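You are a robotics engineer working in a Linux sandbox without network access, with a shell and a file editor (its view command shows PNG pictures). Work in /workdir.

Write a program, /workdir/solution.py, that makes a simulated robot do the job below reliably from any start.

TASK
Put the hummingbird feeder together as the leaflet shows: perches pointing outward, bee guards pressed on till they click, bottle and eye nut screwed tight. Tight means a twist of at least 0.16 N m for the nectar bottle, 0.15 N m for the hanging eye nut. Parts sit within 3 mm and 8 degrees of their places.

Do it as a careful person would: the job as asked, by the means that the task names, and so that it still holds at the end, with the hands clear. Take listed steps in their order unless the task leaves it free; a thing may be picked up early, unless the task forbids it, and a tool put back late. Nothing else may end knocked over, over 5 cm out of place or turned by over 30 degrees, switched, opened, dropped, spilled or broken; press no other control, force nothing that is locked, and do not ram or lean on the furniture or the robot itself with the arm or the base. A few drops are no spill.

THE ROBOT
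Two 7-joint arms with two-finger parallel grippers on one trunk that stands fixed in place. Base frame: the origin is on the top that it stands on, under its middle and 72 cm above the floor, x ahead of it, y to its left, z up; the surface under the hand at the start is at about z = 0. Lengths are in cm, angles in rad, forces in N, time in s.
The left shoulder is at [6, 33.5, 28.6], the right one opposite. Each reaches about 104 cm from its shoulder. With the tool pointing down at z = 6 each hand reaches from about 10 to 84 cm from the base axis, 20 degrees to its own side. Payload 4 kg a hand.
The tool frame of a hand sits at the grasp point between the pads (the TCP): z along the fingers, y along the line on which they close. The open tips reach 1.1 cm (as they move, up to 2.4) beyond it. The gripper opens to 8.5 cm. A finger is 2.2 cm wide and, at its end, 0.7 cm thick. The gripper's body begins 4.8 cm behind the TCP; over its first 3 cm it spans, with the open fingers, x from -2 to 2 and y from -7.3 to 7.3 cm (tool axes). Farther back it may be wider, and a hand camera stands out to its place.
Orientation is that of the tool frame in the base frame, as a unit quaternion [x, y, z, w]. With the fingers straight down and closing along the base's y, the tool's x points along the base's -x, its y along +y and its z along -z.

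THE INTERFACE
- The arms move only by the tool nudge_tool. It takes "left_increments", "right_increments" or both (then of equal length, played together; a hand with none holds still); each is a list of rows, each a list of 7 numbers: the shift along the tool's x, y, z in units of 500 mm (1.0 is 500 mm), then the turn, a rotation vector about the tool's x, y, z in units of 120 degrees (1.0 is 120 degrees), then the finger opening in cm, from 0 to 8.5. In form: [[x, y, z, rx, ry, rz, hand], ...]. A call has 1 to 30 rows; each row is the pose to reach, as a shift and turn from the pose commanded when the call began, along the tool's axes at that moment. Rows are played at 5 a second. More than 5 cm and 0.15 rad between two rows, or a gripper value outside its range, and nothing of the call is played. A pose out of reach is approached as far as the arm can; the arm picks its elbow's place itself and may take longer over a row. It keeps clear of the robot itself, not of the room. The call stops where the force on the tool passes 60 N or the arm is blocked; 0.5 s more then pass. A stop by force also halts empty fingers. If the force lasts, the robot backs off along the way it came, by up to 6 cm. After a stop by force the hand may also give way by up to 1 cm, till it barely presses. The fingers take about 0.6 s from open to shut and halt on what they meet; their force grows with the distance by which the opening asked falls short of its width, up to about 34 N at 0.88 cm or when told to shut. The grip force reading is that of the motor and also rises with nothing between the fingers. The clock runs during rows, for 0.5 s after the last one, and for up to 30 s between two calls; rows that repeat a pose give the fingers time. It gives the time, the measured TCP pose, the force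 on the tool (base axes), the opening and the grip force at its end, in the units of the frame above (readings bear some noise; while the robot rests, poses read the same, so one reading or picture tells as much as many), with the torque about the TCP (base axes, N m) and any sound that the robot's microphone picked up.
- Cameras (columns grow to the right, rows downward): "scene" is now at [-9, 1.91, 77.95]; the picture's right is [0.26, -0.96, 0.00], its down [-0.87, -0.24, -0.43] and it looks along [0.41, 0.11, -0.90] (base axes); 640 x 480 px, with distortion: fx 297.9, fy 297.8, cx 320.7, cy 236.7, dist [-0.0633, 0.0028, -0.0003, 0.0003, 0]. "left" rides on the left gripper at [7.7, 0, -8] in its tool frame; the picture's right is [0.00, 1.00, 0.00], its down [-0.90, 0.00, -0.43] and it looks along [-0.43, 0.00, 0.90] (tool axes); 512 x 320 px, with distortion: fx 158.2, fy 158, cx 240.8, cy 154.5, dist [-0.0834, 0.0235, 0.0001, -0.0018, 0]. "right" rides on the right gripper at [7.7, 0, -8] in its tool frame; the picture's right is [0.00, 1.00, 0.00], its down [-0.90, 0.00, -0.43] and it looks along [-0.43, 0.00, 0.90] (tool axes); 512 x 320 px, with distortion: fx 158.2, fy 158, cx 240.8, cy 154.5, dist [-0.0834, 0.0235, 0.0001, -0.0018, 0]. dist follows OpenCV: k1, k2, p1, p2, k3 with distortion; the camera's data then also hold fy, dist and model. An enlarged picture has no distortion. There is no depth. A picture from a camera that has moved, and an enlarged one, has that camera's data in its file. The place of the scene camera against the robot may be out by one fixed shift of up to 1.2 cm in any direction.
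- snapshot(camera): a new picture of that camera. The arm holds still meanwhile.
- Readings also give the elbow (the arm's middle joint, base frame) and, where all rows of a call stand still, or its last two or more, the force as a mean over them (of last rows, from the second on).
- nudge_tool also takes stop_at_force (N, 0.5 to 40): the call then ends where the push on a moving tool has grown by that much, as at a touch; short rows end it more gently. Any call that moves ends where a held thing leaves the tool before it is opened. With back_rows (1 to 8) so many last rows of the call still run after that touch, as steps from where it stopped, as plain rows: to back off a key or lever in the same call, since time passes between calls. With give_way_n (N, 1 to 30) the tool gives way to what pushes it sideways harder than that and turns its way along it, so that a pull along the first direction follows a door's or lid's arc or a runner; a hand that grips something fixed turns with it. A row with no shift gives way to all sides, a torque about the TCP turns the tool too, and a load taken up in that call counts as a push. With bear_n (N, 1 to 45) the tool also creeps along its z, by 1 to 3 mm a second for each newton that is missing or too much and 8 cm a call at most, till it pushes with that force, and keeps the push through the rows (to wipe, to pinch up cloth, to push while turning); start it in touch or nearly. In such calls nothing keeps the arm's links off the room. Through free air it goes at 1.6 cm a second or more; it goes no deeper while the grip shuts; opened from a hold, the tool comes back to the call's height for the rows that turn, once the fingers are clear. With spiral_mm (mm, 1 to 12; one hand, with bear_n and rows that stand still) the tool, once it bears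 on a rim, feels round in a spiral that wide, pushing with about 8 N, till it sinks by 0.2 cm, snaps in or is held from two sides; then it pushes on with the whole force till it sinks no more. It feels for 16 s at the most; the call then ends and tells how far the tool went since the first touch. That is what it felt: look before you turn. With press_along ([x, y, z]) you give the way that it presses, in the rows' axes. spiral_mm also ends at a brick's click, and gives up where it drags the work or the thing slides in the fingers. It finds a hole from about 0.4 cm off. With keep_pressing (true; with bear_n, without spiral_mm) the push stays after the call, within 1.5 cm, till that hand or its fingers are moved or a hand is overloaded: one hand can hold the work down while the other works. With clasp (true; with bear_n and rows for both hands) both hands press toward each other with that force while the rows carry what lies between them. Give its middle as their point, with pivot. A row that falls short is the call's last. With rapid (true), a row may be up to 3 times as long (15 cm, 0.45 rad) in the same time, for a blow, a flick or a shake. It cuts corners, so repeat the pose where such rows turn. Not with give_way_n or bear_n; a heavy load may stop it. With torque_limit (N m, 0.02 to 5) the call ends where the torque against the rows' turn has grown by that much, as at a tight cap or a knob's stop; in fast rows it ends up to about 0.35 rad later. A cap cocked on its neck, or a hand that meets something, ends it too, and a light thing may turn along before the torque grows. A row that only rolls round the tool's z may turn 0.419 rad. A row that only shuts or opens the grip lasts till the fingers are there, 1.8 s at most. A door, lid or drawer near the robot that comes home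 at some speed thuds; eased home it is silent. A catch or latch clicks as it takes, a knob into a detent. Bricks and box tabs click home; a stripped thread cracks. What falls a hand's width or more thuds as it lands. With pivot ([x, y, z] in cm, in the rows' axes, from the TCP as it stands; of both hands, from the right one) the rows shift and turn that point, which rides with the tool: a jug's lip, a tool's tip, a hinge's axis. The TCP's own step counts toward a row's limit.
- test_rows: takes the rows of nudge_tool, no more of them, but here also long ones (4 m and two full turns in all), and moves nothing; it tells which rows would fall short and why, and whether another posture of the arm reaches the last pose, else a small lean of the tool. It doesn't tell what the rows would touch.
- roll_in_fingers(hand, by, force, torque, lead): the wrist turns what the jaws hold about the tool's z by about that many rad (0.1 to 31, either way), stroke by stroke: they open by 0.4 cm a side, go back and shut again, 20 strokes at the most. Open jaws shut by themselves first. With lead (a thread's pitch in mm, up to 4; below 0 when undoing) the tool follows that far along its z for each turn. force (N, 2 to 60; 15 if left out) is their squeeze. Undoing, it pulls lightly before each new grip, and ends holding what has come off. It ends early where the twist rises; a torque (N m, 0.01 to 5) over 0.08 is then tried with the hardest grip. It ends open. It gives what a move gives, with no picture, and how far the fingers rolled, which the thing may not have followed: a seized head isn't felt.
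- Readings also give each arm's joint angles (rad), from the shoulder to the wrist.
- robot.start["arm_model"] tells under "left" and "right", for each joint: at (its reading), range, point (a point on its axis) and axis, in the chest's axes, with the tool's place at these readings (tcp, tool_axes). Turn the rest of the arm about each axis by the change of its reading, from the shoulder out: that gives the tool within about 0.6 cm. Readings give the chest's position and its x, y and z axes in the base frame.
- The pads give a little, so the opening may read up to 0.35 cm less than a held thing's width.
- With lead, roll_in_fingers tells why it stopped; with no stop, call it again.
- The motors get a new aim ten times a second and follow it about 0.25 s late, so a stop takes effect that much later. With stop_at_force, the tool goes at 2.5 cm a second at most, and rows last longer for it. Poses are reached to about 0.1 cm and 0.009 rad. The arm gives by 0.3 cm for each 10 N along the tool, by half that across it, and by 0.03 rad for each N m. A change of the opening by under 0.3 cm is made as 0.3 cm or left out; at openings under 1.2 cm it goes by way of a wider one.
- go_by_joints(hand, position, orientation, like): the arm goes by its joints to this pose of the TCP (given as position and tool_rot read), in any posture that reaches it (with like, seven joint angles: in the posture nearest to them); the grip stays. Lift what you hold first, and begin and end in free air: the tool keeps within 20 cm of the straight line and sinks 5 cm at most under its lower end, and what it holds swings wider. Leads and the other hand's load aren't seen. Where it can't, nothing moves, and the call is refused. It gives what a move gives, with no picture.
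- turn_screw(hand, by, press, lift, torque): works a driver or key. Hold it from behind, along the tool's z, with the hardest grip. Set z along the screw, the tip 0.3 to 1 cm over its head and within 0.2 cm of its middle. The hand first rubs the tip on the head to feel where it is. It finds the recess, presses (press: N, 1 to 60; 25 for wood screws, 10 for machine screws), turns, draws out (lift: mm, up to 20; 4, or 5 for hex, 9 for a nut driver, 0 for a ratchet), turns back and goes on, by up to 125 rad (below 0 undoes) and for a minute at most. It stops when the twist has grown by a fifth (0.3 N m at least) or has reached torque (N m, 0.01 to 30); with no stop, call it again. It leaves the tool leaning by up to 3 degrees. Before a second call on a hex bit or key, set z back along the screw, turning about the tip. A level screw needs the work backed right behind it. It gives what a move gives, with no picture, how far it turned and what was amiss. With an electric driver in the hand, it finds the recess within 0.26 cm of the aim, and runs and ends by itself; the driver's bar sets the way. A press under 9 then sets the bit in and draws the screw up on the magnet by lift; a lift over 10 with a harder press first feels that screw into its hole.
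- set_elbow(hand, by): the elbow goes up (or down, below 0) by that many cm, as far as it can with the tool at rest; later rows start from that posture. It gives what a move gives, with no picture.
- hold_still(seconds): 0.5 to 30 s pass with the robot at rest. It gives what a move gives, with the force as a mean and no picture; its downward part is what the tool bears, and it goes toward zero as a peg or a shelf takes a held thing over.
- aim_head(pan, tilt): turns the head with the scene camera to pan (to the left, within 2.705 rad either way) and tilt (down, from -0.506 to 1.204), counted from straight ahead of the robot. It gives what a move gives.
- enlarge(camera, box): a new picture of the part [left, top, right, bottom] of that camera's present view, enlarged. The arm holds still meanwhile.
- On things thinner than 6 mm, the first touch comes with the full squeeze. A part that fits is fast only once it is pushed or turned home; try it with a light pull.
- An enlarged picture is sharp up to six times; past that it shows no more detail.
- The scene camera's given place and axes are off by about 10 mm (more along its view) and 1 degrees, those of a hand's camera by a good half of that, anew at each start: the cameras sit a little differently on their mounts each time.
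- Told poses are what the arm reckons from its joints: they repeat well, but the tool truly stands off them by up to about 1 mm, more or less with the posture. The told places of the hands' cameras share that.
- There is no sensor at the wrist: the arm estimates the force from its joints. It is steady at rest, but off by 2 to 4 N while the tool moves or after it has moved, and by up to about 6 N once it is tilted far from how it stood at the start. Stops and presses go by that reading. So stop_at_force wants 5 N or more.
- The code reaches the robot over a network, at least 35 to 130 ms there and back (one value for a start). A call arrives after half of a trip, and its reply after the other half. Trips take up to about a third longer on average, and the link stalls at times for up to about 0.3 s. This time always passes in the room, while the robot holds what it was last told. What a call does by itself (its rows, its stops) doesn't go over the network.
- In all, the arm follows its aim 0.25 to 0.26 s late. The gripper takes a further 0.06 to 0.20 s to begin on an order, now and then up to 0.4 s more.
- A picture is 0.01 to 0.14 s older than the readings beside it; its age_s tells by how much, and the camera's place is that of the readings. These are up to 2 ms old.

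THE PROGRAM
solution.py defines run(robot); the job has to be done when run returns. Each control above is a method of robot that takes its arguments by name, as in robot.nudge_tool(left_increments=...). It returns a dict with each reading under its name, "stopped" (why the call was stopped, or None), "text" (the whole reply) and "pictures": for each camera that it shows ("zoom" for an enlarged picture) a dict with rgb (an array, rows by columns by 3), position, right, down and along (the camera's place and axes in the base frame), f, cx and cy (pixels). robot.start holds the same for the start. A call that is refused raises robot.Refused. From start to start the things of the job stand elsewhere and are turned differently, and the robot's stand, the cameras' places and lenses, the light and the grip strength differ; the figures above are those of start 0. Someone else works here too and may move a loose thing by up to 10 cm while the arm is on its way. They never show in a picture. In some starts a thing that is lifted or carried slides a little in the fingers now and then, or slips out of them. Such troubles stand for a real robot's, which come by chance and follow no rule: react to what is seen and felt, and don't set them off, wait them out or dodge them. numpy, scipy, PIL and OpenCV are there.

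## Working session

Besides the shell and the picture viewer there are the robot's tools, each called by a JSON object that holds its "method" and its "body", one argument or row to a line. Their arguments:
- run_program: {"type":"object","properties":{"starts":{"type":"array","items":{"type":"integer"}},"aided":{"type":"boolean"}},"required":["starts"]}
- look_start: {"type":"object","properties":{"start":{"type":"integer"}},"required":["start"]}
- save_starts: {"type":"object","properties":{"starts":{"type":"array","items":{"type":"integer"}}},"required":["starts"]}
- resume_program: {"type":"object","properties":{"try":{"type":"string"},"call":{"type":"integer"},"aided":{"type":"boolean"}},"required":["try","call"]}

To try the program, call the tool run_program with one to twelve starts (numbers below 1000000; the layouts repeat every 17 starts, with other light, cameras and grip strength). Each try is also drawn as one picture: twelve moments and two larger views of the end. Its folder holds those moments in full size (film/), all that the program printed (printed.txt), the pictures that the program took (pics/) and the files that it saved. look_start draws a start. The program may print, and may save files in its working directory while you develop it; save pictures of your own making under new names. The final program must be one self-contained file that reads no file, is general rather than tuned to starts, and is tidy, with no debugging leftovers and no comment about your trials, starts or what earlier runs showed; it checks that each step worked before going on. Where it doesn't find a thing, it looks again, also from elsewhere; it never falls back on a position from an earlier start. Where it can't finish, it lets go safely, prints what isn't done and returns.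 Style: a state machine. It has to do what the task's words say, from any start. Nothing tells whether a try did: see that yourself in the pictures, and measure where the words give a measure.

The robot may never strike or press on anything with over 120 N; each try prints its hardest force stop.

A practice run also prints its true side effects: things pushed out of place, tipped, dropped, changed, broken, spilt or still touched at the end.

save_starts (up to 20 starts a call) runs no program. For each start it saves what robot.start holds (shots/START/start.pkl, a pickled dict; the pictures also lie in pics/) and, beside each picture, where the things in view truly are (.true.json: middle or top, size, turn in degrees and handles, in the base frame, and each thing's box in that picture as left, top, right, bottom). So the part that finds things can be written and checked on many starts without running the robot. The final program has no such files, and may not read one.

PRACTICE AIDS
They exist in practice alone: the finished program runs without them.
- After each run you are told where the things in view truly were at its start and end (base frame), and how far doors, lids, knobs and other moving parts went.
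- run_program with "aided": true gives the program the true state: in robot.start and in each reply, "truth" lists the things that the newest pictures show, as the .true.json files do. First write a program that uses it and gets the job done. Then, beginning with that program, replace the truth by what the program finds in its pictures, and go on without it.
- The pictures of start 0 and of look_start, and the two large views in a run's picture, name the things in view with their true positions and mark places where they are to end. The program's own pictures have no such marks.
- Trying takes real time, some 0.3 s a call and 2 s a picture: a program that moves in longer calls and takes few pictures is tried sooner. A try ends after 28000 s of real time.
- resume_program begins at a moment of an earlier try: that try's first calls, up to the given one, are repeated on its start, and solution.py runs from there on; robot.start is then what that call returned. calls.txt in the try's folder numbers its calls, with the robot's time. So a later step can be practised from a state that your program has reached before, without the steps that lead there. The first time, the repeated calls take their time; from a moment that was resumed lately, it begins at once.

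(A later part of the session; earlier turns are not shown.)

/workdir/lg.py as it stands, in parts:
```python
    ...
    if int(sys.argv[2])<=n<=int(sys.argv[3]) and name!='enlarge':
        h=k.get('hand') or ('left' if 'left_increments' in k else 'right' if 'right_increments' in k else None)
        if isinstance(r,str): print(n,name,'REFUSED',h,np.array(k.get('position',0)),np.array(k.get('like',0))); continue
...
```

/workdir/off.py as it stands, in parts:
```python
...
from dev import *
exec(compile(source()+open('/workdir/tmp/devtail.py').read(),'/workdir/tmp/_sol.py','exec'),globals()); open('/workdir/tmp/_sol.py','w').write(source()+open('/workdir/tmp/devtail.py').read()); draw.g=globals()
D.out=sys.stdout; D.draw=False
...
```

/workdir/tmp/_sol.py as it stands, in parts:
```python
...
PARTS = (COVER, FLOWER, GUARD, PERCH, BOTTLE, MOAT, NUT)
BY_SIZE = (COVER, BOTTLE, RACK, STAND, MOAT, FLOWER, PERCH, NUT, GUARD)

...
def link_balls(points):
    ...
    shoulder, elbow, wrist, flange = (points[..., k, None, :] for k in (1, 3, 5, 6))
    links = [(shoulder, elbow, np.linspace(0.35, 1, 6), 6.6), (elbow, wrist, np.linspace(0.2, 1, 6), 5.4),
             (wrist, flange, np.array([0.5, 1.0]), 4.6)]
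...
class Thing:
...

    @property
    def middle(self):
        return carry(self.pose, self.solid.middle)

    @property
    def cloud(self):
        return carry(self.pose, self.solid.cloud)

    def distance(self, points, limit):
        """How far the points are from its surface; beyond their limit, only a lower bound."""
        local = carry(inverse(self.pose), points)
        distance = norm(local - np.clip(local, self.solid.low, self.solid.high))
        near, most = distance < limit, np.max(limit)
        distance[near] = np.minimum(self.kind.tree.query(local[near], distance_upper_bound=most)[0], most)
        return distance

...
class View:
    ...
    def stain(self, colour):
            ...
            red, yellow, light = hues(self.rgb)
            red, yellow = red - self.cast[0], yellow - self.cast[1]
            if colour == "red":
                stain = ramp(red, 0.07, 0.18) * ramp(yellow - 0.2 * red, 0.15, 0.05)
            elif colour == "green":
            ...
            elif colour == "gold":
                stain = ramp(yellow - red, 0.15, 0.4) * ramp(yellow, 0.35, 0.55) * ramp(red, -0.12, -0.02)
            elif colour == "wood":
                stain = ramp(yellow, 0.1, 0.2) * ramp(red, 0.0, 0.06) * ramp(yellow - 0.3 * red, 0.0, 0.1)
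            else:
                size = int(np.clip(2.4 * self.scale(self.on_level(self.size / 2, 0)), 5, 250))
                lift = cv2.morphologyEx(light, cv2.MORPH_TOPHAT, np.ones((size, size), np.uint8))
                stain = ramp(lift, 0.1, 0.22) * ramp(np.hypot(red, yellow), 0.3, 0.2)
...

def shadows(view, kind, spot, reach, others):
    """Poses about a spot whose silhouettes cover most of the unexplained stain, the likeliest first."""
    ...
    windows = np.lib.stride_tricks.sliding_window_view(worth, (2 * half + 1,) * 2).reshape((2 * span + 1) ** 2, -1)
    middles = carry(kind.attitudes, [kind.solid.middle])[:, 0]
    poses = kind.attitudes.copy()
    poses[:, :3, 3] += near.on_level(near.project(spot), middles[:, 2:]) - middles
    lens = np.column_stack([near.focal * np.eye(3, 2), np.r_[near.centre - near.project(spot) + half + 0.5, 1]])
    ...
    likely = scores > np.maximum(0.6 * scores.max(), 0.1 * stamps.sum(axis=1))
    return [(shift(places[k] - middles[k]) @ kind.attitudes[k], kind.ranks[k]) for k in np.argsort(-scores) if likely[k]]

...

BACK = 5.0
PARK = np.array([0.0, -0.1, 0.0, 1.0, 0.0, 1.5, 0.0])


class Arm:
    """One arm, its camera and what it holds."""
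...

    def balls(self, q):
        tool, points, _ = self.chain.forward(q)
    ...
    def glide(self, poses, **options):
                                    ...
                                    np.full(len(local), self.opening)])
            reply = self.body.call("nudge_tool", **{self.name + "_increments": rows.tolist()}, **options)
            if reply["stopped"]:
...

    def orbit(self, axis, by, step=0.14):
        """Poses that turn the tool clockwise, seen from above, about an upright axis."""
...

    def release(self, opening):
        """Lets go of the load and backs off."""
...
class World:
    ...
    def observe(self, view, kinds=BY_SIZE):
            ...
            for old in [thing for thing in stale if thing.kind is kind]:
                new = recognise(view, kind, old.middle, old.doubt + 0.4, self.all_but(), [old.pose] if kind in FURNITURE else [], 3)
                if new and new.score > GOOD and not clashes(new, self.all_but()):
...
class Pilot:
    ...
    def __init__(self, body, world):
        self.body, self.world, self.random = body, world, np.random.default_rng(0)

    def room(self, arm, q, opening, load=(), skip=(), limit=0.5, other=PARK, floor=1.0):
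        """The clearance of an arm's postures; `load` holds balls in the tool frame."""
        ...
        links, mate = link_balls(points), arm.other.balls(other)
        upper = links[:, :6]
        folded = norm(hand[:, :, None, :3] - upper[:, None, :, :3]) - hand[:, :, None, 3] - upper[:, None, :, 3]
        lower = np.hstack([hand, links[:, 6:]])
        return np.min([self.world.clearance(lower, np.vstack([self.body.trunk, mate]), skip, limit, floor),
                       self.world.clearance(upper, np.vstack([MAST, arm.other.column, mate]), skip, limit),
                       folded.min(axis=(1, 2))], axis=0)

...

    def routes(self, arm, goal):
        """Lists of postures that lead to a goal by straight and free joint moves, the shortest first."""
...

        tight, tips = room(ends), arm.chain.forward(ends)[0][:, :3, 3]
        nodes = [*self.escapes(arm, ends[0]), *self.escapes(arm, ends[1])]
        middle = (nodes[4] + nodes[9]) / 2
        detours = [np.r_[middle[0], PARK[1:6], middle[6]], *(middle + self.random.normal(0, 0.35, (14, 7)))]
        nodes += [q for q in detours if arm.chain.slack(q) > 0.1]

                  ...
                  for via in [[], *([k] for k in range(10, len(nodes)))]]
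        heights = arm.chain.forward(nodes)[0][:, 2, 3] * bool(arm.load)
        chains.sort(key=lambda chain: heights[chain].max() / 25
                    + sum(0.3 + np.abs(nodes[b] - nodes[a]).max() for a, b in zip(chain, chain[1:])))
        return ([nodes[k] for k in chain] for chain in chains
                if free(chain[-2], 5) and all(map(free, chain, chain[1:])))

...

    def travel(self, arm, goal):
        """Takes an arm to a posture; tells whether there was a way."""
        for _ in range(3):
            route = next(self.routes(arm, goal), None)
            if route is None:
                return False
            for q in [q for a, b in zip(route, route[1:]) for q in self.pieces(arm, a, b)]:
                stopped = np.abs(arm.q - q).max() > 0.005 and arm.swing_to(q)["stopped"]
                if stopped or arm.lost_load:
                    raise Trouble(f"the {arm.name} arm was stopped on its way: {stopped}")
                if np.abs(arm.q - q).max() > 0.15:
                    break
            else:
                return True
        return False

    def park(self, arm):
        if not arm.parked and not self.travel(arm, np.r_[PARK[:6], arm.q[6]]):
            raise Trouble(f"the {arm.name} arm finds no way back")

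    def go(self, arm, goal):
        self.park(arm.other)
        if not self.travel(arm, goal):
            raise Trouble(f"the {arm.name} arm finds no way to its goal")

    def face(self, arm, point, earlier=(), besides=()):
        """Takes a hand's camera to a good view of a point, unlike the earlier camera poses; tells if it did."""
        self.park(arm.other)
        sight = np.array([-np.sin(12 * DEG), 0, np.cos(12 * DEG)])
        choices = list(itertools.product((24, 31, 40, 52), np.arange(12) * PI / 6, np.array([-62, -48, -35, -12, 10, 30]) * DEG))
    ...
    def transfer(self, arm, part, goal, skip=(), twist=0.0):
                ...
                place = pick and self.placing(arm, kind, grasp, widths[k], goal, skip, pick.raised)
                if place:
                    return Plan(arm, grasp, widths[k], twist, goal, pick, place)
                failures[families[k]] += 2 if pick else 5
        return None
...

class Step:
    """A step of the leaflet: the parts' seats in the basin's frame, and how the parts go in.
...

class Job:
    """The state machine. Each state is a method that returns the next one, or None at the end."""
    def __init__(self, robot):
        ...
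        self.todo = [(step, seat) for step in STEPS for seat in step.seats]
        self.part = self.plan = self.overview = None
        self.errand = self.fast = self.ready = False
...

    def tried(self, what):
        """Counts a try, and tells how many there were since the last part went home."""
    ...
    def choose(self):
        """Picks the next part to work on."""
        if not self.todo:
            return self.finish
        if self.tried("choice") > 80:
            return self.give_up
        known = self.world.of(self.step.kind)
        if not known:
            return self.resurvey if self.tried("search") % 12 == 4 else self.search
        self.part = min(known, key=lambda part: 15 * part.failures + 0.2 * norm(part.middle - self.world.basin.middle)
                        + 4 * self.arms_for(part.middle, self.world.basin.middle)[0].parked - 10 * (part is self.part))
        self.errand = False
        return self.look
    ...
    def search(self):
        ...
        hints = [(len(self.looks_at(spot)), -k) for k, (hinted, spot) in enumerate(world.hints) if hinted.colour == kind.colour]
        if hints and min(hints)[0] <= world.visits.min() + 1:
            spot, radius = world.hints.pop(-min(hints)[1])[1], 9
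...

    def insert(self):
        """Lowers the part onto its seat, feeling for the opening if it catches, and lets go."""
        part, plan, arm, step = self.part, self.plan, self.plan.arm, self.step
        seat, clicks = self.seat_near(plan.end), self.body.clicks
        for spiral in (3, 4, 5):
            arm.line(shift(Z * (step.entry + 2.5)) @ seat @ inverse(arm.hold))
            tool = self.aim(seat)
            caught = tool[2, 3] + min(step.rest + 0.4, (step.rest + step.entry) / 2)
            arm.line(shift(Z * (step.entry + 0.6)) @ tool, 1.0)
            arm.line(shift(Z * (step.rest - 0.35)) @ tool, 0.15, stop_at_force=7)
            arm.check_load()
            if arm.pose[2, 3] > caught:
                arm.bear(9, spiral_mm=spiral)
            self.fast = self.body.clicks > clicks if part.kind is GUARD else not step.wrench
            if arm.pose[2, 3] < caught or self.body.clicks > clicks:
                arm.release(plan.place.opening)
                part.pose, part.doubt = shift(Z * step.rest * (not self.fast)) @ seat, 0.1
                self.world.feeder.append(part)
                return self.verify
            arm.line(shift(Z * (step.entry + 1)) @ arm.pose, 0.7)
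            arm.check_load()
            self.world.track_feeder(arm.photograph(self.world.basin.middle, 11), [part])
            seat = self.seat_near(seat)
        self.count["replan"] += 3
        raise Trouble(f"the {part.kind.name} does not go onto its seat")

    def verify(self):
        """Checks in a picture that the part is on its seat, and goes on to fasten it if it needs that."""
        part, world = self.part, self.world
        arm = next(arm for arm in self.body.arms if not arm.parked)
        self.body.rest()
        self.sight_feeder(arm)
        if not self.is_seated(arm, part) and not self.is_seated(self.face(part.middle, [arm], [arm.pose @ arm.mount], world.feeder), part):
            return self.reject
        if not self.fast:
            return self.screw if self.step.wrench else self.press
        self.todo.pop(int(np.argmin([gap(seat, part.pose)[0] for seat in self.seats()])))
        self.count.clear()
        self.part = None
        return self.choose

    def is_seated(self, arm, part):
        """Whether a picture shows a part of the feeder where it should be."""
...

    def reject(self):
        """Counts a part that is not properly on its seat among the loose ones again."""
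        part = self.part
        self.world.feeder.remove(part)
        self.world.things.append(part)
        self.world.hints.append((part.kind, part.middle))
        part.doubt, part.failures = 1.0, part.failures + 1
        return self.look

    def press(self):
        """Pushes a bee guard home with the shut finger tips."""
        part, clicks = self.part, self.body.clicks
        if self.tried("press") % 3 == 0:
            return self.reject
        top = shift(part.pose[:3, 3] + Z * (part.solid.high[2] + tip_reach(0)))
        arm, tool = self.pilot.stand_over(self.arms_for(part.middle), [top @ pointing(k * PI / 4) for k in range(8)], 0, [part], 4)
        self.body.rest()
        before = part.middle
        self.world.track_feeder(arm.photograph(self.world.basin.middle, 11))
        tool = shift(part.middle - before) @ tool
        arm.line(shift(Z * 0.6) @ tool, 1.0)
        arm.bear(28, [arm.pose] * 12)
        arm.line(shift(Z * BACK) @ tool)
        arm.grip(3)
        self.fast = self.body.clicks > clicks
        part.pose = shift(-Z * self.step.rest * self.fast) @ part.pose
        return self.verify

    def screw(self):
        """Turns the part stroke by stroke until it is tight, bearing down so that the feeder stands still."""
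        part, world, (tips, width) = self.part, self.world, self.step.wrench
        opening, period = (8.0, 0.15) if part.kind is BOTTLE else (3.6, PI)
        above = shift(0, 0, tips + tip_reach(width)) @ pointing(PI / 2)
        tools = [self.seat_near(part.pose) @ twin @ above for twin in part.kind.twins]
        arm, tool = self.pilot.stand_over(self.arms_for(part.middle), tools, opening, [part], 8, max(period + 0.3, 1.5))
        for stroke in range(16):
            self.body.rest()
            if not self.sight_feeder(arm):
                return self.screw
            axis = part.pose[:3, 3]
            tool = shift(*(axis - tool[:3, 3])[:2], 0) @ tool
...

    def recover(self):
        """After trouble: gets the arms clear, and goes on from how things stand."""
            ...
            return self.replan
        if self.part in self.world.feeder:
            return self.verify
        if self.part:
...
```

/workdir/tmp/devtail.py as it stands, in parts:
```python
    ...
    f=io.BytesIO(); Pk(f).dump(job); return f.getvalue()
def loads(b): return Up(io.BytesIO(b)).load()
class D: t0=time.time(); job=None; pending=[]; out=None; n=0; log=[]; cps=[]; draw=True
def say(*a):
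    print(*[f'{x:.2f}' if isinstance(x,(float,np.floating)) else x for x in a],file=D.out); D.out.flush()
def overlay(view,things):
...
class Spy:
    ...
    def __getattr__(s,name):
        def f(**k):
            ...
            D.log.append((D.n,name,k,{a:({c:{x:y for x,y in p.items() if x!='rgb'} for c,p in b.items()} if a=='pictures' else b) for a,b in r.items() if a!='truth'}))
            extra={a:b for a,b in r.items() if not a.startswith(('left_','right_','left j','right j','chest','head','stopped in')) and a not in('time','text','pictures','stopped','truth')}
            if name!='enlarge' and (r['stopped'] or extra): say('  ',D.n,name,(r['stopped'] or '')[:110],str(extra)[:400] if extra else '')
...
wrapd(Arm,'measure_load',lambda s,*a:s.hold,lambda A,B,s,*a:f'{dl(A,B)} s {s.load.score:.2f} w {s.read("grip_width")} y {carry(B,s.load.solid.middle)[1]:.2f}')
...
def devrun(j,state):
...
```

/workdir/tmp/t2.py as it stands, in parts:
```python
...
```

```bash
cd /workdir && cat > tmp/e1.py <<'EOF'
exec(open('ed.py').read())
# arm model
sub('d','np.linspace(0.35, 1, 6), 6.6)','np.linspace(0.2, 1, 7), 6.6)')
sub('i','''        upper = links[:, :6]
''','''        upper = links[:, :7]
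''')
sub('i','''        lower = np.hstack([hand, links[:, 6:]])
''','''        lower = np.hstack([hand, links[:, 7:]])
        sheets = [(sheet.distance(links[..., :3], 10 + limit) - links[..., 3]).min(axis=1) - 2.5
                  for sheet in self.world.of(LEAFLET)]
''')
sub('i','folded.min(axis=(1, 2))], axis=0)','folded.min(axis=(1, 2)), *sheets], axis=0)')
between('g','    @property\n    def parked','    def balls','''    @property
    def twist(self):
        """The torque against a clockwise turn about the upright."""
        return self.read("ft_torque")[2]

    @property
    def parked(self):
        return self.is_at(np.r_[PARK[:6], self.q[6]])

    def is_at(self, q):
        """Whether the arm stands in a posture, but for a little swivel."""
        points = self.chain.forward([self.q, q])[1]
        return norm(points[0] - points[1]).max() < 2.5 and np.abs(self.q - q)[3:].max() < 0.25

''')
sub('g','''    def orbit(self''','''    def ease(self):
        """Takes the push off the tool."""
        self.line(shift(Z * GIVE * max(self.read("contact_force")[2], 0)) @ self.pose)

    def orbit(self''')
sub('g','BACK = 5.0\n','BACK = 5.0\nGIVE = 0.03\n')
sub('g','''    def release(self''','''    def rolled_since(self, pose):
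        return (heading(inverse(pose) @ self.pose) + 0.5) % (2 * PI) - 0.5

    def release(self''')
# routes
between('i','    def routes(self','        tight, tips','''    def route(self, arm, start, goal, opening, load=(), skip=(), other=PARK):
        """A short list of postures that leads to a goal by straight and free joint moves, if there is any."""
        ends = np.array([start, goal])

        def room(q):
            return self.room(arm, q, opening, load, skip, MARGIN + 0.1, other, floor=0.28)

''')
sub('i','* bool(arm.load)','* bool(load)')
sub('i','''        return ([nodes[k] for k in chain] for chain in chains
                if free(chain[-2], 5) and all(map(free, chain, chain[1:])))''','''        return next(([nodes[k] for k in chain] for chain in chains
                     if free(chain[-2], 5) and all(map(free, chain, chain[1:]))), None)''')
between('i','    def travel(self','    def face(self','''    def travel(self, arm, goal):
        """Takes an arm to a posture; tells whether there was a way."""
        for _ in range(3):
            route = self.route(arm, arm.q, goal, arm.width, arm.cargo, other=arm.other.q)
            if route is None:
                break
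            for q in [q for a, b in zip(route, route[1:]) for q in self.pieces(arm, a, b)]:
                stopped = np.abs(arm.q - q).max() > 0.005 and arm.swing_to(q)["stopped"]
                if stopped or arm.lost_load:
                    raise Trouble(f"the {arm.name} arm was stopped on its way: {stopped}")
                if not arm.is_at(q):
                    break
            else:
                return True
        return np.less(gap(arm.pose, arm.chain.forward(goal)[0]), (0.6, 0.05)).all()

    def park(self, arm):
        if not arm.parked and not self.travel(arm, np.r_[PARK[:6], arm.q[6]]):
            raise Trouble(f"the {arm.name} arm finds no way back")

    def go(self, arm, goal):
        """Takes an arm to a posture with the other one parked, by way of its own parking place if need be."""
        self.park(arm.other)
        if not self.travel(arm, goal):
            self.park(arm)
            if not self.travel(arm, goal):
                raise Trouble(f"the {arm.name} arm finds no way to its goal")

''')
sub('i','''                if place:
                    return Plan(arm, grasp, widths[k], twist, goal, pick, place)
                failures[families[k]] += 2 if pick else 5''','''                if (place and self.route(arm, np.r_[PARK[:6], pick.backed[6]], pick.backed, pick.opening, skip=skip[1:])
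                        and self.route(arm, pick.raised, place.raised, widths[k], [load], skip)):
                    return Plan(arm, grasp, widths[k], twist, goal, pick, place)
                failures[families[k]] += 2 if pick and not place else 5''')
# gold
sub('e','''ramp(red, -0.12, -0.02)
''','''ramp(red, -0.12, -0.02)
                pad = np.ones((int(np.clip(0.9 * scale, 3, 60)),) * 2, np.uint8)
                pale = cv2.dilate(stain, pad) * ramp(yellow - red, 0.08, 0.2) * ramp(red, -0.12, -0.02) * ramp(light, 4.7, 4.9)
                glare = cv2.morphologyEx(stain, cv2.MORPH_CLOSE, pad) * ramp(light, 5.3, 5.4)
                stain = np.max([stain, pale, glare], axis=0)
''')
sub('e','''            red, yellow = red - self.cast[0], yellow - self.cast[1]
''','''            red, yellow = red - self.cast[0], yellow - self.cast[1]
            scale = self.scale(self.on_level(self.size / 2, 0))
''')
sub('e','2.4 * self.scale(self.on_level(self.size / 2, 0))','2.4 * scale')
sub('h','[old.pose] if kind in FURNITURE else [], 3)','guesses, 3)')
sub('h','''                new = recognise(view''','''                guesses = [old.pose] if kind in FURNITURE or old.doubt < 0.5 else []
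                new = recognise(view''')
# decks
sub('f','''def shadows(view''','''def level_at(view, spot, others):
    """The height of the flat top that a view shows where it shows a spot."""
    levels = [(thing, thing.pose[2, 3] + DECKS[thing.kind]) for thing in others if thing.kind in DECKS]
    return max((level for thing, level in levels
                if thing.distance(view.on_level(view.project([spot]), level), 1.0)[0] < 0.3), default=0.0)


def shadows(view''')
sub('f','''    middles = carry(kind.attitudes, [kind.solid.middle])[:, 0]
    poses = kind.attitudes.copy()
''','''    attitudes = shift(Z * level_at(view, spot, others) * (size < 4)) @ kind.attitudes
    middles, poses = carry(attitudes, [kind.solid.middle])[:, 0], attitudes.copy()
''')
sub('f','@ kind.attitudes[k], kind.ranks[k])','@ attitudes[k], kind.ranks[k])')
sub('c','BY_SIZE = ','DECKS = {COVER: 0.35, RACK: 1.1, STAND: 1.1}\nBY_SIZE = ')

# the job
between('j','class Step:','class Job:','''BEARING, TIGHT = 22.0, 0.25


class Thread:
    """How a part is screwed on: its thread's pitch and length, and where and how wide the fingers take it."""

    def __init__(self, pitch, length, tips, width, opening):
        self.lead, self.travel = pitch / (2 * PI), 2 * PI * length / pitch
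        self.width, self.opening = width, opening
        self.grasp = shift(0, 0, tips + tip_reach(width)) @ pointing(PI / 2)


class Step:
    """A step of the leaflet: the parts' seats in the basin's frame, and how the parts go in.

    entry: how far above its seat a part meets the feeder.
    lean: how far the tool may lean there, in degrees.
    rest: how far above its seat it stands before it is pressed or screwed home.
    """

    def __init__(self, kind, circle, height, entry, lean, rest=0.0, thread=None):
        self.kind, self.entry, self.lean, self.rest, self.thread = kind, entry, lean * DEG, rest, thread
        self.seats = [turn(Z * k * FIFTH) @ shift(circle, 0, height) for k in range(kind.count)]


STEPS = (Step(COVER, 0, 2.0, 2.1, 52),
         Step(FLOWER, TUBE_CIRCLE, 2.4, 1.7, 42),
         Step(GUARD, TUBE_CIRCLE, 3.35, 0.85, 52, 0.2),
         Step(PERCH, SOCKET_CIRCLE, 1.8, 1.2, 40),
         Step(BOTTLE, 0, 2.0, 1.39, 62, 0.9, Thread(0.3, 0.9, 10.9, 5.55, 7.6)),
         Step(MOAT, 0, 15.2, 3.15, 45),
         Step(NUT, 0, 17.3, 1.15, 12, 0.92, Thread(0.15, 0.92, 1.7, 0.47, 3.8)))


''')
between('j','        self.part = self.plan = self.overview','    def tried','''        self.part = self.plan = self.overview = self.doubted = None
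        self.errand = self.fast = self.ready = self.inspected = False
        self.count, self.troubles = collections.Counter(), 0
        self.looks = collections.defaultdict(list)
        self.turned, self.idle = 0.0, []

    def run(self, state):
        while state:
            try:
                state = state()
            except (Trouble, ValueError, IndexError, cv2.error) as trouble:
                print("Trouble:", trouble)
                self.troubles += 1
                state = self.recover if self.troubles < 30 else self.give_up if self.troubles < 33 else None

''')
between('j','        if not self.todo:\n            return self.finish','        self.part = min(known','''        if not self.todo:
            return self.finish if self.inspected else self.inspect
        if self.tried("choice") > 80 or self.body.reading["time"] > 6000:
            return self.give_up
        if self.doubted is self.step and self.count["choice"] % 5 == 3:
            return self.recheck
        known = self.world.of(self.step.kind)
        if not known:
            return self.resurvey if self.tried("search") % 12 == 4 else self.search
''')
sub('j','min(hints)[0] <= world.visits.min() + 1:','(min(hints)[0] < 2 or self.count["search"] % 2):')
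sub('j','''            if place:
                self.plan = Plan(arm''','''            if place and self.pilot.route(arm, arm.q, place.raised, arm.width, arm.cargo):
                self.plan = Plan(arm''')
between('j','    def insert(self)','    def is_seated','''    def insert(self):
        """Puts the part on its seat and lets go, aiming anew if it does not get there."""
        part, plan, arm, step = self.part, self.plan, self.plan.arm, self.step
        seat, clicks = self.seat_near(plan.end), self.body.clicks
        for spiral in (3, 4, 5):
            arm.line(shift(Z * (step.entry + 2.5)) @ seat @ inverse(arm.hold))
            if self.start_thread(seat) if part.kind is NUT else self.lower(seat, spiral):
                arm.release(plan.place.opening)
                clicked = part.kind is GUARD and self.body.clicks > clicks
                self.fast, self.idle = clicked or not step.rest, []
                self.turned *= part.kind is NUT
                spin = heading(inverse(seat) @ part.pose) if step.thread else 0.0
                part.pose, part.doubt = seat @ shift(Z * step.rest * (not self.fast)) @ turn(Z * spin), 0.1
                self.world.feeder.append(part)
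                return self.tick if clicked else self.verify
            arm.line(shift(Z * (step.entry + 1)) @ arm.pose, 0.7)
            arm.check_load()
            self.world.track_feeder(arm.photograph(self.world.basin.middle, 11), [part])
            seat = self.seat_near(seat)
        self.count["replan"] += 3
        raise Trouble(f"the {part.kind.name} does not go onto its seat")

    def lower(self, seat, spiral):
        """Lowers the held part, feeling for the opening if it catches; tells whether it went in."""
        arm, step, clicks = self.plan.arm, self.step, self.body.clicks
        tool = self.aim(seat)
        if step.thread:
            tool = self.gauge(tool)
        caught = tool[2, 3] + min(step.rest + 0.4, (step.rest + step.entry) / 2)
        arm.line(shift(Z * (step.entry + 0.6)) @ tool, 1.0)
        arm.line(shift(Z * (step.rest - 0.4)) @ tool, 0.15, stop_at_force=7)
        arm.check_load()
        if arm.pose[2, 3] > caught:
            arm.bear(9, spiral_mm=spiral)
            arm.ease()
        return arm.pose[2, 3] < caught or self.body.clicks > clicks

    def gauge(self, tool):
        """Touches the rim of the basin's neck with the bottle; returns the tool's pose, corrected in height."""
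        arm, entry = self.plan.arm, self.step.entry
        beside = shift(0.75 * unit(tool[:3, 1] * (1, 1, 0))) @ tool
        arm.line(shift(Z * (entry + 0.7)) @ beside, 1.0)
        arm.line(shift(Z * (entry - 0.8)) @ beside, 0.15, stop_at_force=7)
        tool = shift(Z * (arm.pose[2, 3] - tool[2, 3] - entry)) @ tool
        arm.line(shift(Z * 0.5) @ arm.pose, 1.0)
        return tool

    def start_thread(self, seat):
        """Sets the held nut on its stud and turns it; tells whether the thread drew it down."""
        arm, step = self.plan.arm, self.step
        back, ahead = self.pilot.leeway(arm, arm.q, seat[:3, 3], arm.width, ())
        run_up = min(max(4.5 - ahead, 0), back - 0.6)
        arm.glide(arm.orbit(seat[:3, 3], -run_up))
        tool = self.aim(seat @ turn(Z * run_up))
        arm.line(shift(Z * (step.entry + 0.5)) @ tool, 1.0)
        arm.line(shift(Z * (step.rest - 0.5)) @ tool, 0.15, stop_at_force=7)
        arm.check_load()
        arm.bear(9)
        start, axis = arm.pose, (arm.pose @ arm.hold)[:3, 3]
        for _ in range(2):
            arm.bear(9, arm.orbit(axis, min(ahead + run_up, 4.5) / 2))
        self.turned = arm.rolled_since(start)
        caught = start[2, 3] - arm.pose[2, 3] > 0.4 * step.thread.lead * self.turned
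        arm.ease()
        if not caught:
            arm.glide(arm.orbit(axis, -self.turned - 0.6))
        return caught

    def verify(self):
        """Checks in a picture that the part is on its seat, and goes on to fasten it if it needs that."""
        if self.unconfirmed([self.part], 3):
            return self.reject
        return self.tick if self.fast else self.screw if self.step.thread else self.press

    def tick(self):
        """Strikes the part's seat off the list."""
        self.todo.pop(int(np.argmin([gap(seat, self.part.pose)[0] for seat in self.seats()])))
        self.count.clear()
        self.part = None
        return self.choose

    def unconfirmed(self, parts, views):
        """Those of the feeder's parts that no picture shows on their seats, from here or from other sides."""
        arm, earlier = min(self.body.arms, key=lambda arm: arm.parked), []
        while parts and len(earlier) < views:
            if earlier or arm.parked:
                arm = self.face(parts[0].middle, [arm, arm.other], earlier, parts[:1])
            self.body.rest()
            self.sight_feeder(arm)
            earlier.append(arm.pose @ arm.mount)
            parts = [part for part in parts if not self.is_seated(arm, part)]
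        return parts

''')
between('j','    def reject(self)','    def recover','''    def reject(self):
        """Counts a part that is not properly on its seat among the loose ones again."""
        part, self.doubted = self.part, self.step
        self.world.feeder.remove(part)
        self.world.things.append(part)
        self.world.hints.append((part.kind, part.middle))
        part.doubt, part.failures = 0.45, part.failures + 1
        return self.look

    def recheck(self):
        """Looks whether a seat that counts as empty has its part after all."""
        world, step, middle = self.world, self.step, self.world.basin.middle
        arm = self.face(middle, self.arms_for(middle), self.looks_at(middle), world.feeder)
        self.looks_at(middle).append(arm.pose @ arm.mount)
        self.body.rest()
        self.sight_feeder(arm)
        for seat in self.seats():
            part = Thing(step.kind, seat @ shift(Z * step.rest))
            if self.is_seated(arm, part):
                world.things = [thing for thing in world.things if not clashes(thing, [part])]
                world.feeder.append(part)
                self.part, self.fast = part, not step.rest
                return self.verify
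        return self.choose

    def press(self):
        """Pushes a bee guard home with the shut finger tips; if it does not click, once more and harder."""
        part, clicks, again = self.part, self.body.clicks, self.tried("press") > 1
        top = shift(part.pose[:3, 3] + Z * (part.solid.high[2] + tip_reach(0)))
        tools = [top @ pointing(k * PI / 4) for k in range(8)]
        arm, tool = self.pilot.stand_over(self.arms_for(part.middle), tools, 0, [part], 4)
        self.body.rest()
        before = part.middle
        self.world.track_feeder(arm.photograph(self.world.basin.middle, 11))
        tool = shift(part.middle - before) @ tool
        arm.line(shift(Z * 0.6) @ tool, 1.0)
        arm.bear(38 if again else 28, [arm.pose] * 12)
        arm.line(shift(Z * BACK) @ tool)
        arm.grip(3)
        clicked = self.body.clicks > clicks
        self.fast = clicked or again
        part.pose = shift(-Z * self.step.rest * self.fast) @ part.pose
        return self.tick if clicked else self.verify

    def screw(self):
        """Turns the part by half turns until it is tight."""
        part, thread, before = self.part, self.step.thread, self.part.pose
        tools = [part.pose @ twin @ thread.grasp for twin in part.kind.twins]
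        arm, tool = self.pilot.stand_over(self.arms_for(part.middle), tools, thread.opening, [part], 8, PI + 0.3)
        self.body.rest()
        if self.tried("stand") % 3 and not (self.sight_feeder(arm) and gap(before, part.pose)[0] < 1.5):
            return self.screw
        blocked = arm.line(part.pose @ inverse(before) @ tool, 0.5, stop_at_force=9)["stopped"]
        back, ahead = self.pilot.leeway(arm, arm.q, part.pose[:3, 3], thread.opening, [part])
        span = (ahead - back + PI) / 2
        for _ in range(0 if blocked else int(max(thread.travel - self.turned, 0) / PI) + 5):
            if span < 0.5:
                arm.glide(arm.roll(-PI))
                span += PI
            rise = (part.pose @ thread.grasp)[2, 3] - arm.pose[2, 3]
            if abs(rise) > 0.15:
                arm.line(shift(Z * rise) @ arm.pose)
            arm.grip(0)
            gripped = abs(arm.width - thread.width) < 0.4
            if gripped:
                span -= self.stroke(arm, span)
            arm.grip(thread.opening)
            if self.fast or not gripped:
                break
        arm.line(shift(Z * 8) @ arm.pose)
        if not self.fast:
            raise Trouble(f"the {part.kind.name} could not be screwed tight")
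        self.body.rest()
        self.sight_feeder(arm)
        return self.tick

    def stroke(self, arm, span):
        """Turns the gripped part clockwise by up to `span`, bearing down so that the feeder stays; returns the angle."""
        part, thread = self.part, self.step.thread
        arm.bear(BEARING)
        start, done, tight = arm.pose, 0.0, False
        self.idle.append(arm.twist)
        for _ in range(10):
            free = thread.travel - 1.4 - self.turned - done
            poses = arm.roll(min(span - done, free), 0.25) if free > 0.3 else arm.roll(min(span - done, 0.5), 0.1)
            if arm.bear(BEARING, poses, torque_limit=0.3)["stopped"] or arm.twist > np.mean(self.idle) + TIGHT:
                tight = self.measure_twist(arm) > TIGHT
            done = arm.rolled_since(start)
            if tight or span - done < 0.3:
                break
        jammed = tight and self.turned + done < thread.travel - PI and self.tried("jam") < 3
        if jammed:
            arm.bear(BEARING, arm.roll(-done, 0.2))
            done = 0.0
        sunk = np.clip(start[2, 3] - arm.pose[2, 3], 0, 1.2 * thread.lead * max(done, 0))
        arm.ease()
        part.pose = part.pose @ shift(-Z * sunk) @ turn(-Z * done)
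        self.turned, self.fast = self.turned + done, tight and not jammed
        return done

    def measure_twist(self, arm):
        """The twist that the gripped part holds against a little further turning."""
        twists = []
        arm.bear(BEARING)
        for by in (0.1, 0.04, 0.04):
            arm.bear(BEARING, arm.roll(by, 0.05))
            twists.append(arm.twist)
        return np.mean(twists) - np.mean(self.idle)

    def inspect(self):
        """Looks the finished feeder over, and puts back on the list what is no longer on its seat."""
        world, self.inspected = self.world, True
        missing = self.unconfirmed([part for part in world.feeder if part.kind in (GUARD, PERCH)], 6)
        self.todo = [(step, seat) for step in STEPS for seat in step.seats for part in missing
                     if part.kind is step.kind and gap(world.basin.pose @ seat, part.pose)[0] < 1]
        world.feeder = [part for part in world.feeder if part not in missing]
        self.doubted = self.step if self.todo else None
        return self.choose

''')
sub('j','''        if self.part in self.world.feeder:
            return self.verify''','''        if self.part in self.world.feeder:
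            return self.tick if self.fast and self.step.thread else self.verify''')
sub('tmp/devtail.py','''def state_line''','''after(Job,'stroke',lambda r,t,s,arm,span:say('    ',D.n,f'stroke {r:.2f}/{span:.2f} turned {s.turned:.1f} z {s.part.pose[2,3]:.2f} tcp {arm.pose[:3,3]} q7 {arm.q[6]:.2f} idle {s.idle[-1]:.2f} w {arm.width}',s.fast))
after(Job,'measure_twist',lambda r,t,s,arm:say('    ',D.n,'twist',r))
after(Job,'gauge',lambda r,t,s,tool:say('    gauge',r[2,3]-tool[2,3]))
after(Job,'start_thread',lambda r,t,s,seat:say('    thread',r,s.turned,dz(s.plan.arm),[round(c[3][s.plan.arm.name+'_position'][2],2) for c in D.log[-5:]]))
wrapd(World,'find_feeder',lambda s,*a:s.basin.pose,lambda A,B,s,*a:f'{dl(A,B)}')
def state_line''')
sub('tmp/devtail.py',"""        except Trouble as e:
            say('TROUBLE',e); print('Trouble:',e)""","""        except (Trouble, ValueError, IndexError, cv2.error) as e:
            say('TROUBLE',e if isinstance(e,Trouble) else traceback.format_exc()); print('Trouble:',str(e)[:90])""")
sub('tmp/devtail.py',"'left j','right j','chest','head','stopped in'","'left j','right j','chest','head','stopped in','hardest','stops so'")
sub('tmp/devtail.py',"def loads(b): return Up(io.BytesIO(b)).load()","def loads(b):\n    j=Up(io.BytesIO(b)).load()\n    for k,v in dict(doubted=None,inspected=False,turned=0.,idle=[]).items(): j.__dict__.setdefault(k,v)\n    return j")
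EOF
cp -r src src_bak014 && python tmp/e1.py && grep -n "routes\|wrench" src/*.py; OMP_NUM_THREADS=1 python tmp/t3.py 2>/dev/null | head -5
```

```text
[ 29.65 -30.02   0.86] 0.15 (np.float32(0.057177067), np.float32(0.13716698))
[257.4 170.8]
[ 31.49 -30.48   1.41] tilt 106 0.5515693123864093 1.0 0.6838570834698909
[ 31.58 -30.48   1.6 ] tilt 113 0.528749979185409 1.0 0.6379169523821161
[ 31.57 -30.5    1.65] tilt 115 0.47377826805518547 1.0 0.6523454111338381
```

```bash
cd /workdir && cat > tmp/e2.py <<'EOF'
exec(open('ed.py').read())
sub('j','''        seat, clicks = self.seat_near(plan.end), self.body.clicks
        for spiral''','''        seat, clicks = self.seat_near(plan.end), self.body.clicks
        self.turned, self.idle = 0.0, []
        for spiral''')
sub('j','''                self.fast, self.idle = clicked or not step.rest, []
                self.turned *= part.kind is NUT
''','''                self.fast = not step.rest
''')
sub('j','seat @ shift(Z * step.rest * (not self.fast)) @ turn','seat @ shift(Z * step.rest) @ turn')
sub('j','''            arm.glide(arm.orbit(axis, -self.turned - 0.6))
''','''            arm.glide(arm.orbit(axis, -self.turned - 0.6))
            arm.line(shift(Z * 1.2) @ arm.pose, 0.3)
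            arm.glide(arm.orbit(axis, run_up + 0.6))
''')
sub('j','''        self.todo.pop(int(np.argmin([gap(seat, self.part.pose)[0] for seat in self.seats()])))
''','''        places = np.array(self.seats())[:, :3, 3]
        nearest = norm(places - self.part.pose[:3, 3]).argmin()
        self.part.pose = frame(self.part.pose[:3, :3], places[nearest])
        del self.todo[nearest]
''')
sub('j','''        clicked = self.body.clicks > clicks
        self.fast = clicked or again
        part.pose = shift(-Z * self.step.rest * self.fast) @ part.pose
        return self.tick if clicked else self.verify''','''        self.fast = again
        return self.tick if self.body.clicks > clicks else self.verify''')
sub('j','''                return self.choose
            if self.pilot.room''','''                return self.choose
            if not arm.load and not arm.opening:
                arm.grip(arm.width + 2)
            if self.pilot.room''')
EOF
python tmp/e2.py && cat > tmp/t4.py <<'EOF'
exec(open('off.py').read())
import time
for name,k,n in (('014_start2',48,311),('014_start13',50,324),('014_start13',67,388),('014_start4',27,281)):
    R=Run(name); job=R.cp(k); job.body.reading.update(R.reading(n)); D.job=job
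    print(name,R.cps[k][1],[a.parked for a in job.body.arms])
    t=time.time(); s=job.make_plan(); print(s.__name__,time.time()-t)
    if s.__name__=='pick': print(job.plan.arm.name,job.plan.pick.backed, job.pilot.route(job.plan.arm,job.plan.arm.q,job.plan.pick.backed,job.plan.pick.opening) is not None)
    print([job.pilot.room(a,PARK[None],8.5,limit=5) for a in job.body.arms])
EOF
OMP_NUM_THREADS=1 python tmp/t4.py 2>&1 | grep -v 'None$'
```

```text
014_start2 make_plan [np.False_, np.True_]
   transfer left aside 0 0 4.42 lean 69>28 w 2.37 open 4.2 4.2 to [35.42 -3.    0.95] tilt 12
pick 8.440995216369629
left [ 1.48  1.31 -0.48  1.4   1.81  1.56 -2.59] False
[array([5.]), array([5.])]
014_start13 make_plan [np.True_, np.False_]
   transfer right aside 0 0 1.84 lean 49>48 w 2.37 open 4.2 4.2 to [35.    8.58  0.95] tilt 12
pick 2.149711847305298
right [ 0.46  1.13 -0.01  1.13  0.49  1.62  0.33] True
[array([5.]), array([5.])]
014_start13 make_plan [np.True_, np.False_]
   transfer right aside 0 0 1.07 lean 1>1 w 2.37 open 4.2 4.2 to [27.85 -1.52  1.48] tilt 109
pick 1.4134445190429688
right [ 0.91  0.99 -0.94  1.46 -2.29 -1.1  -1.08] False
[array([5.]), array([5.])]
014_start4 make_plan [np.True_, np.False_]
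   transfer right seat 0 0 2.54 lean 2>0 w 5.3 open 7.1 7.1 to [53.53 -4.65 15.39] tilt 0
pick 2.540649890899658
right [ 1.21  0.85 -0.    1.34  0.01  0.98  1.24] True
[array([5.]), array([5.])]
```

```bash
cd /workdir && cat > tmp/e3.py <<'EOF'
exec(open('ed.py').read())
sub('i','''np.random.default_rng(0)
''','''np.random.default_rng(0)
        self.misses = 0
''')
sub('i','''        detours = [np.r_[middle[0], PARK[1:6], middle[6]], *(middle + self.random.normal(0, 0.35, (14, 7)))]
''','''        scatter = np.random.default_rng(self.misses).normal(0, 0.35, (14, 7))
        detours = [np.r_[middle[0], PARK[1:6], middle[6]], *(middle + scatter)]
''')
between('i','    def park(self','    def face(self','''    def reach(self, arm, goal):
        """Takes an arm to a posture, by way of its parking place if need be."""
        if not (self.travel(arm, goal) or self.travel(arm, parking(goal)) and self.travel(arm, goal)):
            self.misses += 1
            raise Trouble(f"the {arm.name} arm finds no way to its goal")

    def park(self, arm):
        if not arm.parked:
            self.reach(arm, parking(arm.q))

    def go(self, arm, goal):
        self.park(arm.other)
        self.reach(arm, goal)

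''')
sub('i','np.r_[PARK[:6], pick.backed[6]]','parking(pick.backed)')
sub('g','self.is_at(np.r_[PARK[:6], self.q[6]])','self.is_at(parking(self.q))')
sub('g','''class Arm:''','''def parking(q):
    """The posture that has an arm out of the way, with the hand rolled as in another one."""
    return np.r_[PARK[:6], q[6]]


class Arm:''')
sub('tmp/devtail.py',"j.__dict__.setdefault(k,v)\n","j.__dict__.setdefault(k,v)\n    j.pilot.__dict__.setdefault('misses',0)\n")
EOF
python tmp/e3.py && OMP_NUM_THREADS=1 python tmp/t4.py 2>&1 | grep -v 'None$' | grep -v array; cat > tmp/t5.py <<'EOF'
# dry run of the new states against a kinematic fake robot
exec(open('off.py').read())
class Fake:
    class Refused(Exception): pass
    def __init__(s,job): s.job=job; s.turn=0; s.tight=None
    def nudge_tool(s,**k):
        name='left' if 'left_increments' in k else 'right'; arm=s.job.body.arms[HANDS.index(name)]
        rows=np.array(k[name+'_increments']); P=arm.pose; q=arm.q
        assert len(rows)<=30
        poses=[P@frame(turn(r[3:6]*2*PI/3)[:3,:3],r[:3]*50) for r in rows]
        q=arm.chain.follow(q,poses)[0][-1]; T=poses[-1]; w=rows[-1,6] or s.w
        tz=0
        if 'bear_n' in k:
            d=arm.rolled_since(T)*0+heading(inverse(P)@T); s.turn+=d; T=shift(-Z*s.lead*d*(s.turn<s.tight))@T; tz=.5*(s.turn>s.tight and d>0.01)
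        return {name+'_joint angles':q,name+'_position':T[:3,3],name+'_tool_rot':Rotation.from_matrix(T[:3,:3]).as_quat(),name+'_grip_width':w,name+'_ft_torque':[0,0,tz],'stopped':None}
    def go_by_joints(s,hand,position,orientation,like): return {hand+'_joint angles':like,hand+'_position':position,hand+'_tool_rot':orientation,'stopped':None}
    def hold_still(s,seconds): return {'stopped':None}
Job.sight_feeder=lambda s,a:True
Job.is_seated=lambda s,a,p:True
Job.aim=lambda s,seat:seat@inverse(s.plan.arm.hold)
R=Run('014_start4')
for k,w,lead,tight in ((23,5.55,.0477,18.5),(45,.47,.024,38.5)):
    k=[i for i,c in enumerate(R.cps) if c[1]=='insert'][1 if w>1 else 3]
    job=D.job=R.cp(k); f=job.body.robot=Fake(job); f.w,f.lead,f.tight=w,lead,tight; D.state='insert'; job.todo=[(st,se) for st in STEPS for se in st.seats if st.kind is job.part.kind]
    D.log=[(0,0,0,{'left_position':[0,0,0],'right_position':[0,0,0]})]*5
    st=job.insert
    while st.__name__!='finish':
        print(st.__name__); st=st()
EOF
OMP_NUM_THREADS=1 python tmp/t5.py
```

```text
014_start2 make_plan [np.False_, np.True_]
   transfer left aside 0 0 4.78 lean 29>56 w 2.37 open 4.2 4.2 to [35.82 -3.    1.18] tilt 24
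pick 12.728756666183472
left [ 1.44  0.94 -0.01  1.29  0.68  0.82  1.52] True
014_start13 make_plan [np.True_, np.False_]
   transfer right aside 0 0 1.47 lean 49>48 w 2.37 open 4.2 4.2 to [35.    8.58  0.95] tilt 12
pick 1.6987767219543457
right [ 0.46  1.13 -0.01  1.13  0.49  1.62  0.33] True
014_start13 make_plan [np.True_, np.False_]
   transfer right aside 0 0 1.05 lean 1>1 w 2.37 open 4.2 4.2 to [27.85 -1.52  1.48] tilt 109
pick 1.3177988529205322
right [ 0.91  0.99 -0.94  1.46 -2.29 -1.1  -1.08] False
014_start4 make_plan [np.True_, np.False_]
   transfer right seat 0 0 2.24 lean 2>0 w 5.3 open 7.1 7.1 to [53.53 -4.65 15.39] tilt 0
pick 2.2425148487091064
right [ 1.21  0.85 -0.    1.34  0.01  0.98  1.24] True
insert
    gauge -0.80
    release at [ 0.   0.  -0.3]
verify
screw
     0 stroke 1.20/1.20 turned 1.2 z 2.82 tcp [52.63 -5.47 15.72] q7 -1.37 idle 0.00 w 5.5 False
     0 stroke 3.14/3.14 turned 4.3 z 2.67 tcp [52.63 -5.47 15.57] q7 -1.37 idle 0.00 w 5.5 False
     0 stroke 3.14/3.14 turned 7.5 z 2.52 tcp [52.63 -5.47 15.42] q7 -1.37 idle 0.00 w 5.5 False
     0 stroke 3.14/3.14 turned 10.6 z 2.37 tcp [52.63 -5.47 15.27] q7 -1.37 idle 0.00 w 5.5 False
     0 stroke 3.14/3.14 turned 13.8 z 2.22 tcp [52.63 -5.47 15.12] q7 -1.37 idle 0.00 w 5.5 False
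     0 stroke 3.14/3.14 turned 16.9 z 2.07 tcp [52.63 -5.47 14.97] q7 -1.37 idle 0.00 w 5.5 False
     0 twist 0.50
     0 stroke 2.23/3.14 turned 19.1 z 2.00 tcp [52.63 -5.47 14.89] q7 -0.58 idle 0.00 w 5.5 True
tick
choose
inspect
choose
insert
    thread True 4.50 [0.   0.   0.31] [0, 0, 0, 0, 0]
    release at [0.   0.   0.31]
verify
screw
     0 stroke 2.39/2.39 turned 6.9 z 18.14 tcp [53.18 -4.62 22.28] q7 1.47 idle 0.00 w 0.5 False
     0 stroke 3.14/3.14 turned 10.0 z 18.07 tcp [53.18 -4.62 22.2 ] q7 1.47 idle 0.00 w 0.5 False
     0 stroke 3.14/3.14 turned 13.2 z 17.99 tcp [53.18 -4.62 22.13] q7 1.47 idle 0.00 w 0.5 False
     0 stroke 3.14/3.14 turned 16.3 z 17.92 tcp [53.18 -4.62 22.05] q7 1.47 idle 0.00 w 0.5 False
     0 stroke 3.14/3.14 turned 19.5 z 17.84 tcp [53.18 -4.62 21.98] q7 1.47 idle 0.00 w 0.5 False
     0 stroke 3.14/3.14 turned 22.6 z 17.77 tcp [53.18 -4.62 21.9 ] q7 1.47 idle 0.00 w 0.5 False
     0 stroke 3.14/3.14 turned 25.7 z 17.69 tcp [53.18 -4.62 21.83] q7 1.47 idle 0.00 w 0.5 False
     0 stroke 3.14/3.14 turned 28.9 z 17.61 tcp [53.18 -4.62 21.75] q7 1.47 idle 0.00 w 0.5 False
     0 stroke 3.14/3.14 turned 32.0 z 17.54 tcp [53.18 -4.62 21.68] q7 1.47 idle 0.00 w 0.5 False
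     0 stroke 3.14/3.14 turned 35.2 z 17.46 tcp [53.18 -4.62 21.6 ] q7 1.47 idle 0.00 w 0.5 False
     0 stroke 2.98/3.14 turned 38.1 z 17.39 tcp [53.18 -4.62 21.53] q7 1.32 idle 0.00 w 0.5 False
     0 twist 0.50
     0 stroke 0.68/3.31 turned 38.8 z 17.39 tcp [53.18 -4.62 21.53] q7 -0.91 idle 0.00 w 0.5 True
tick
choose
inspect
choose
```

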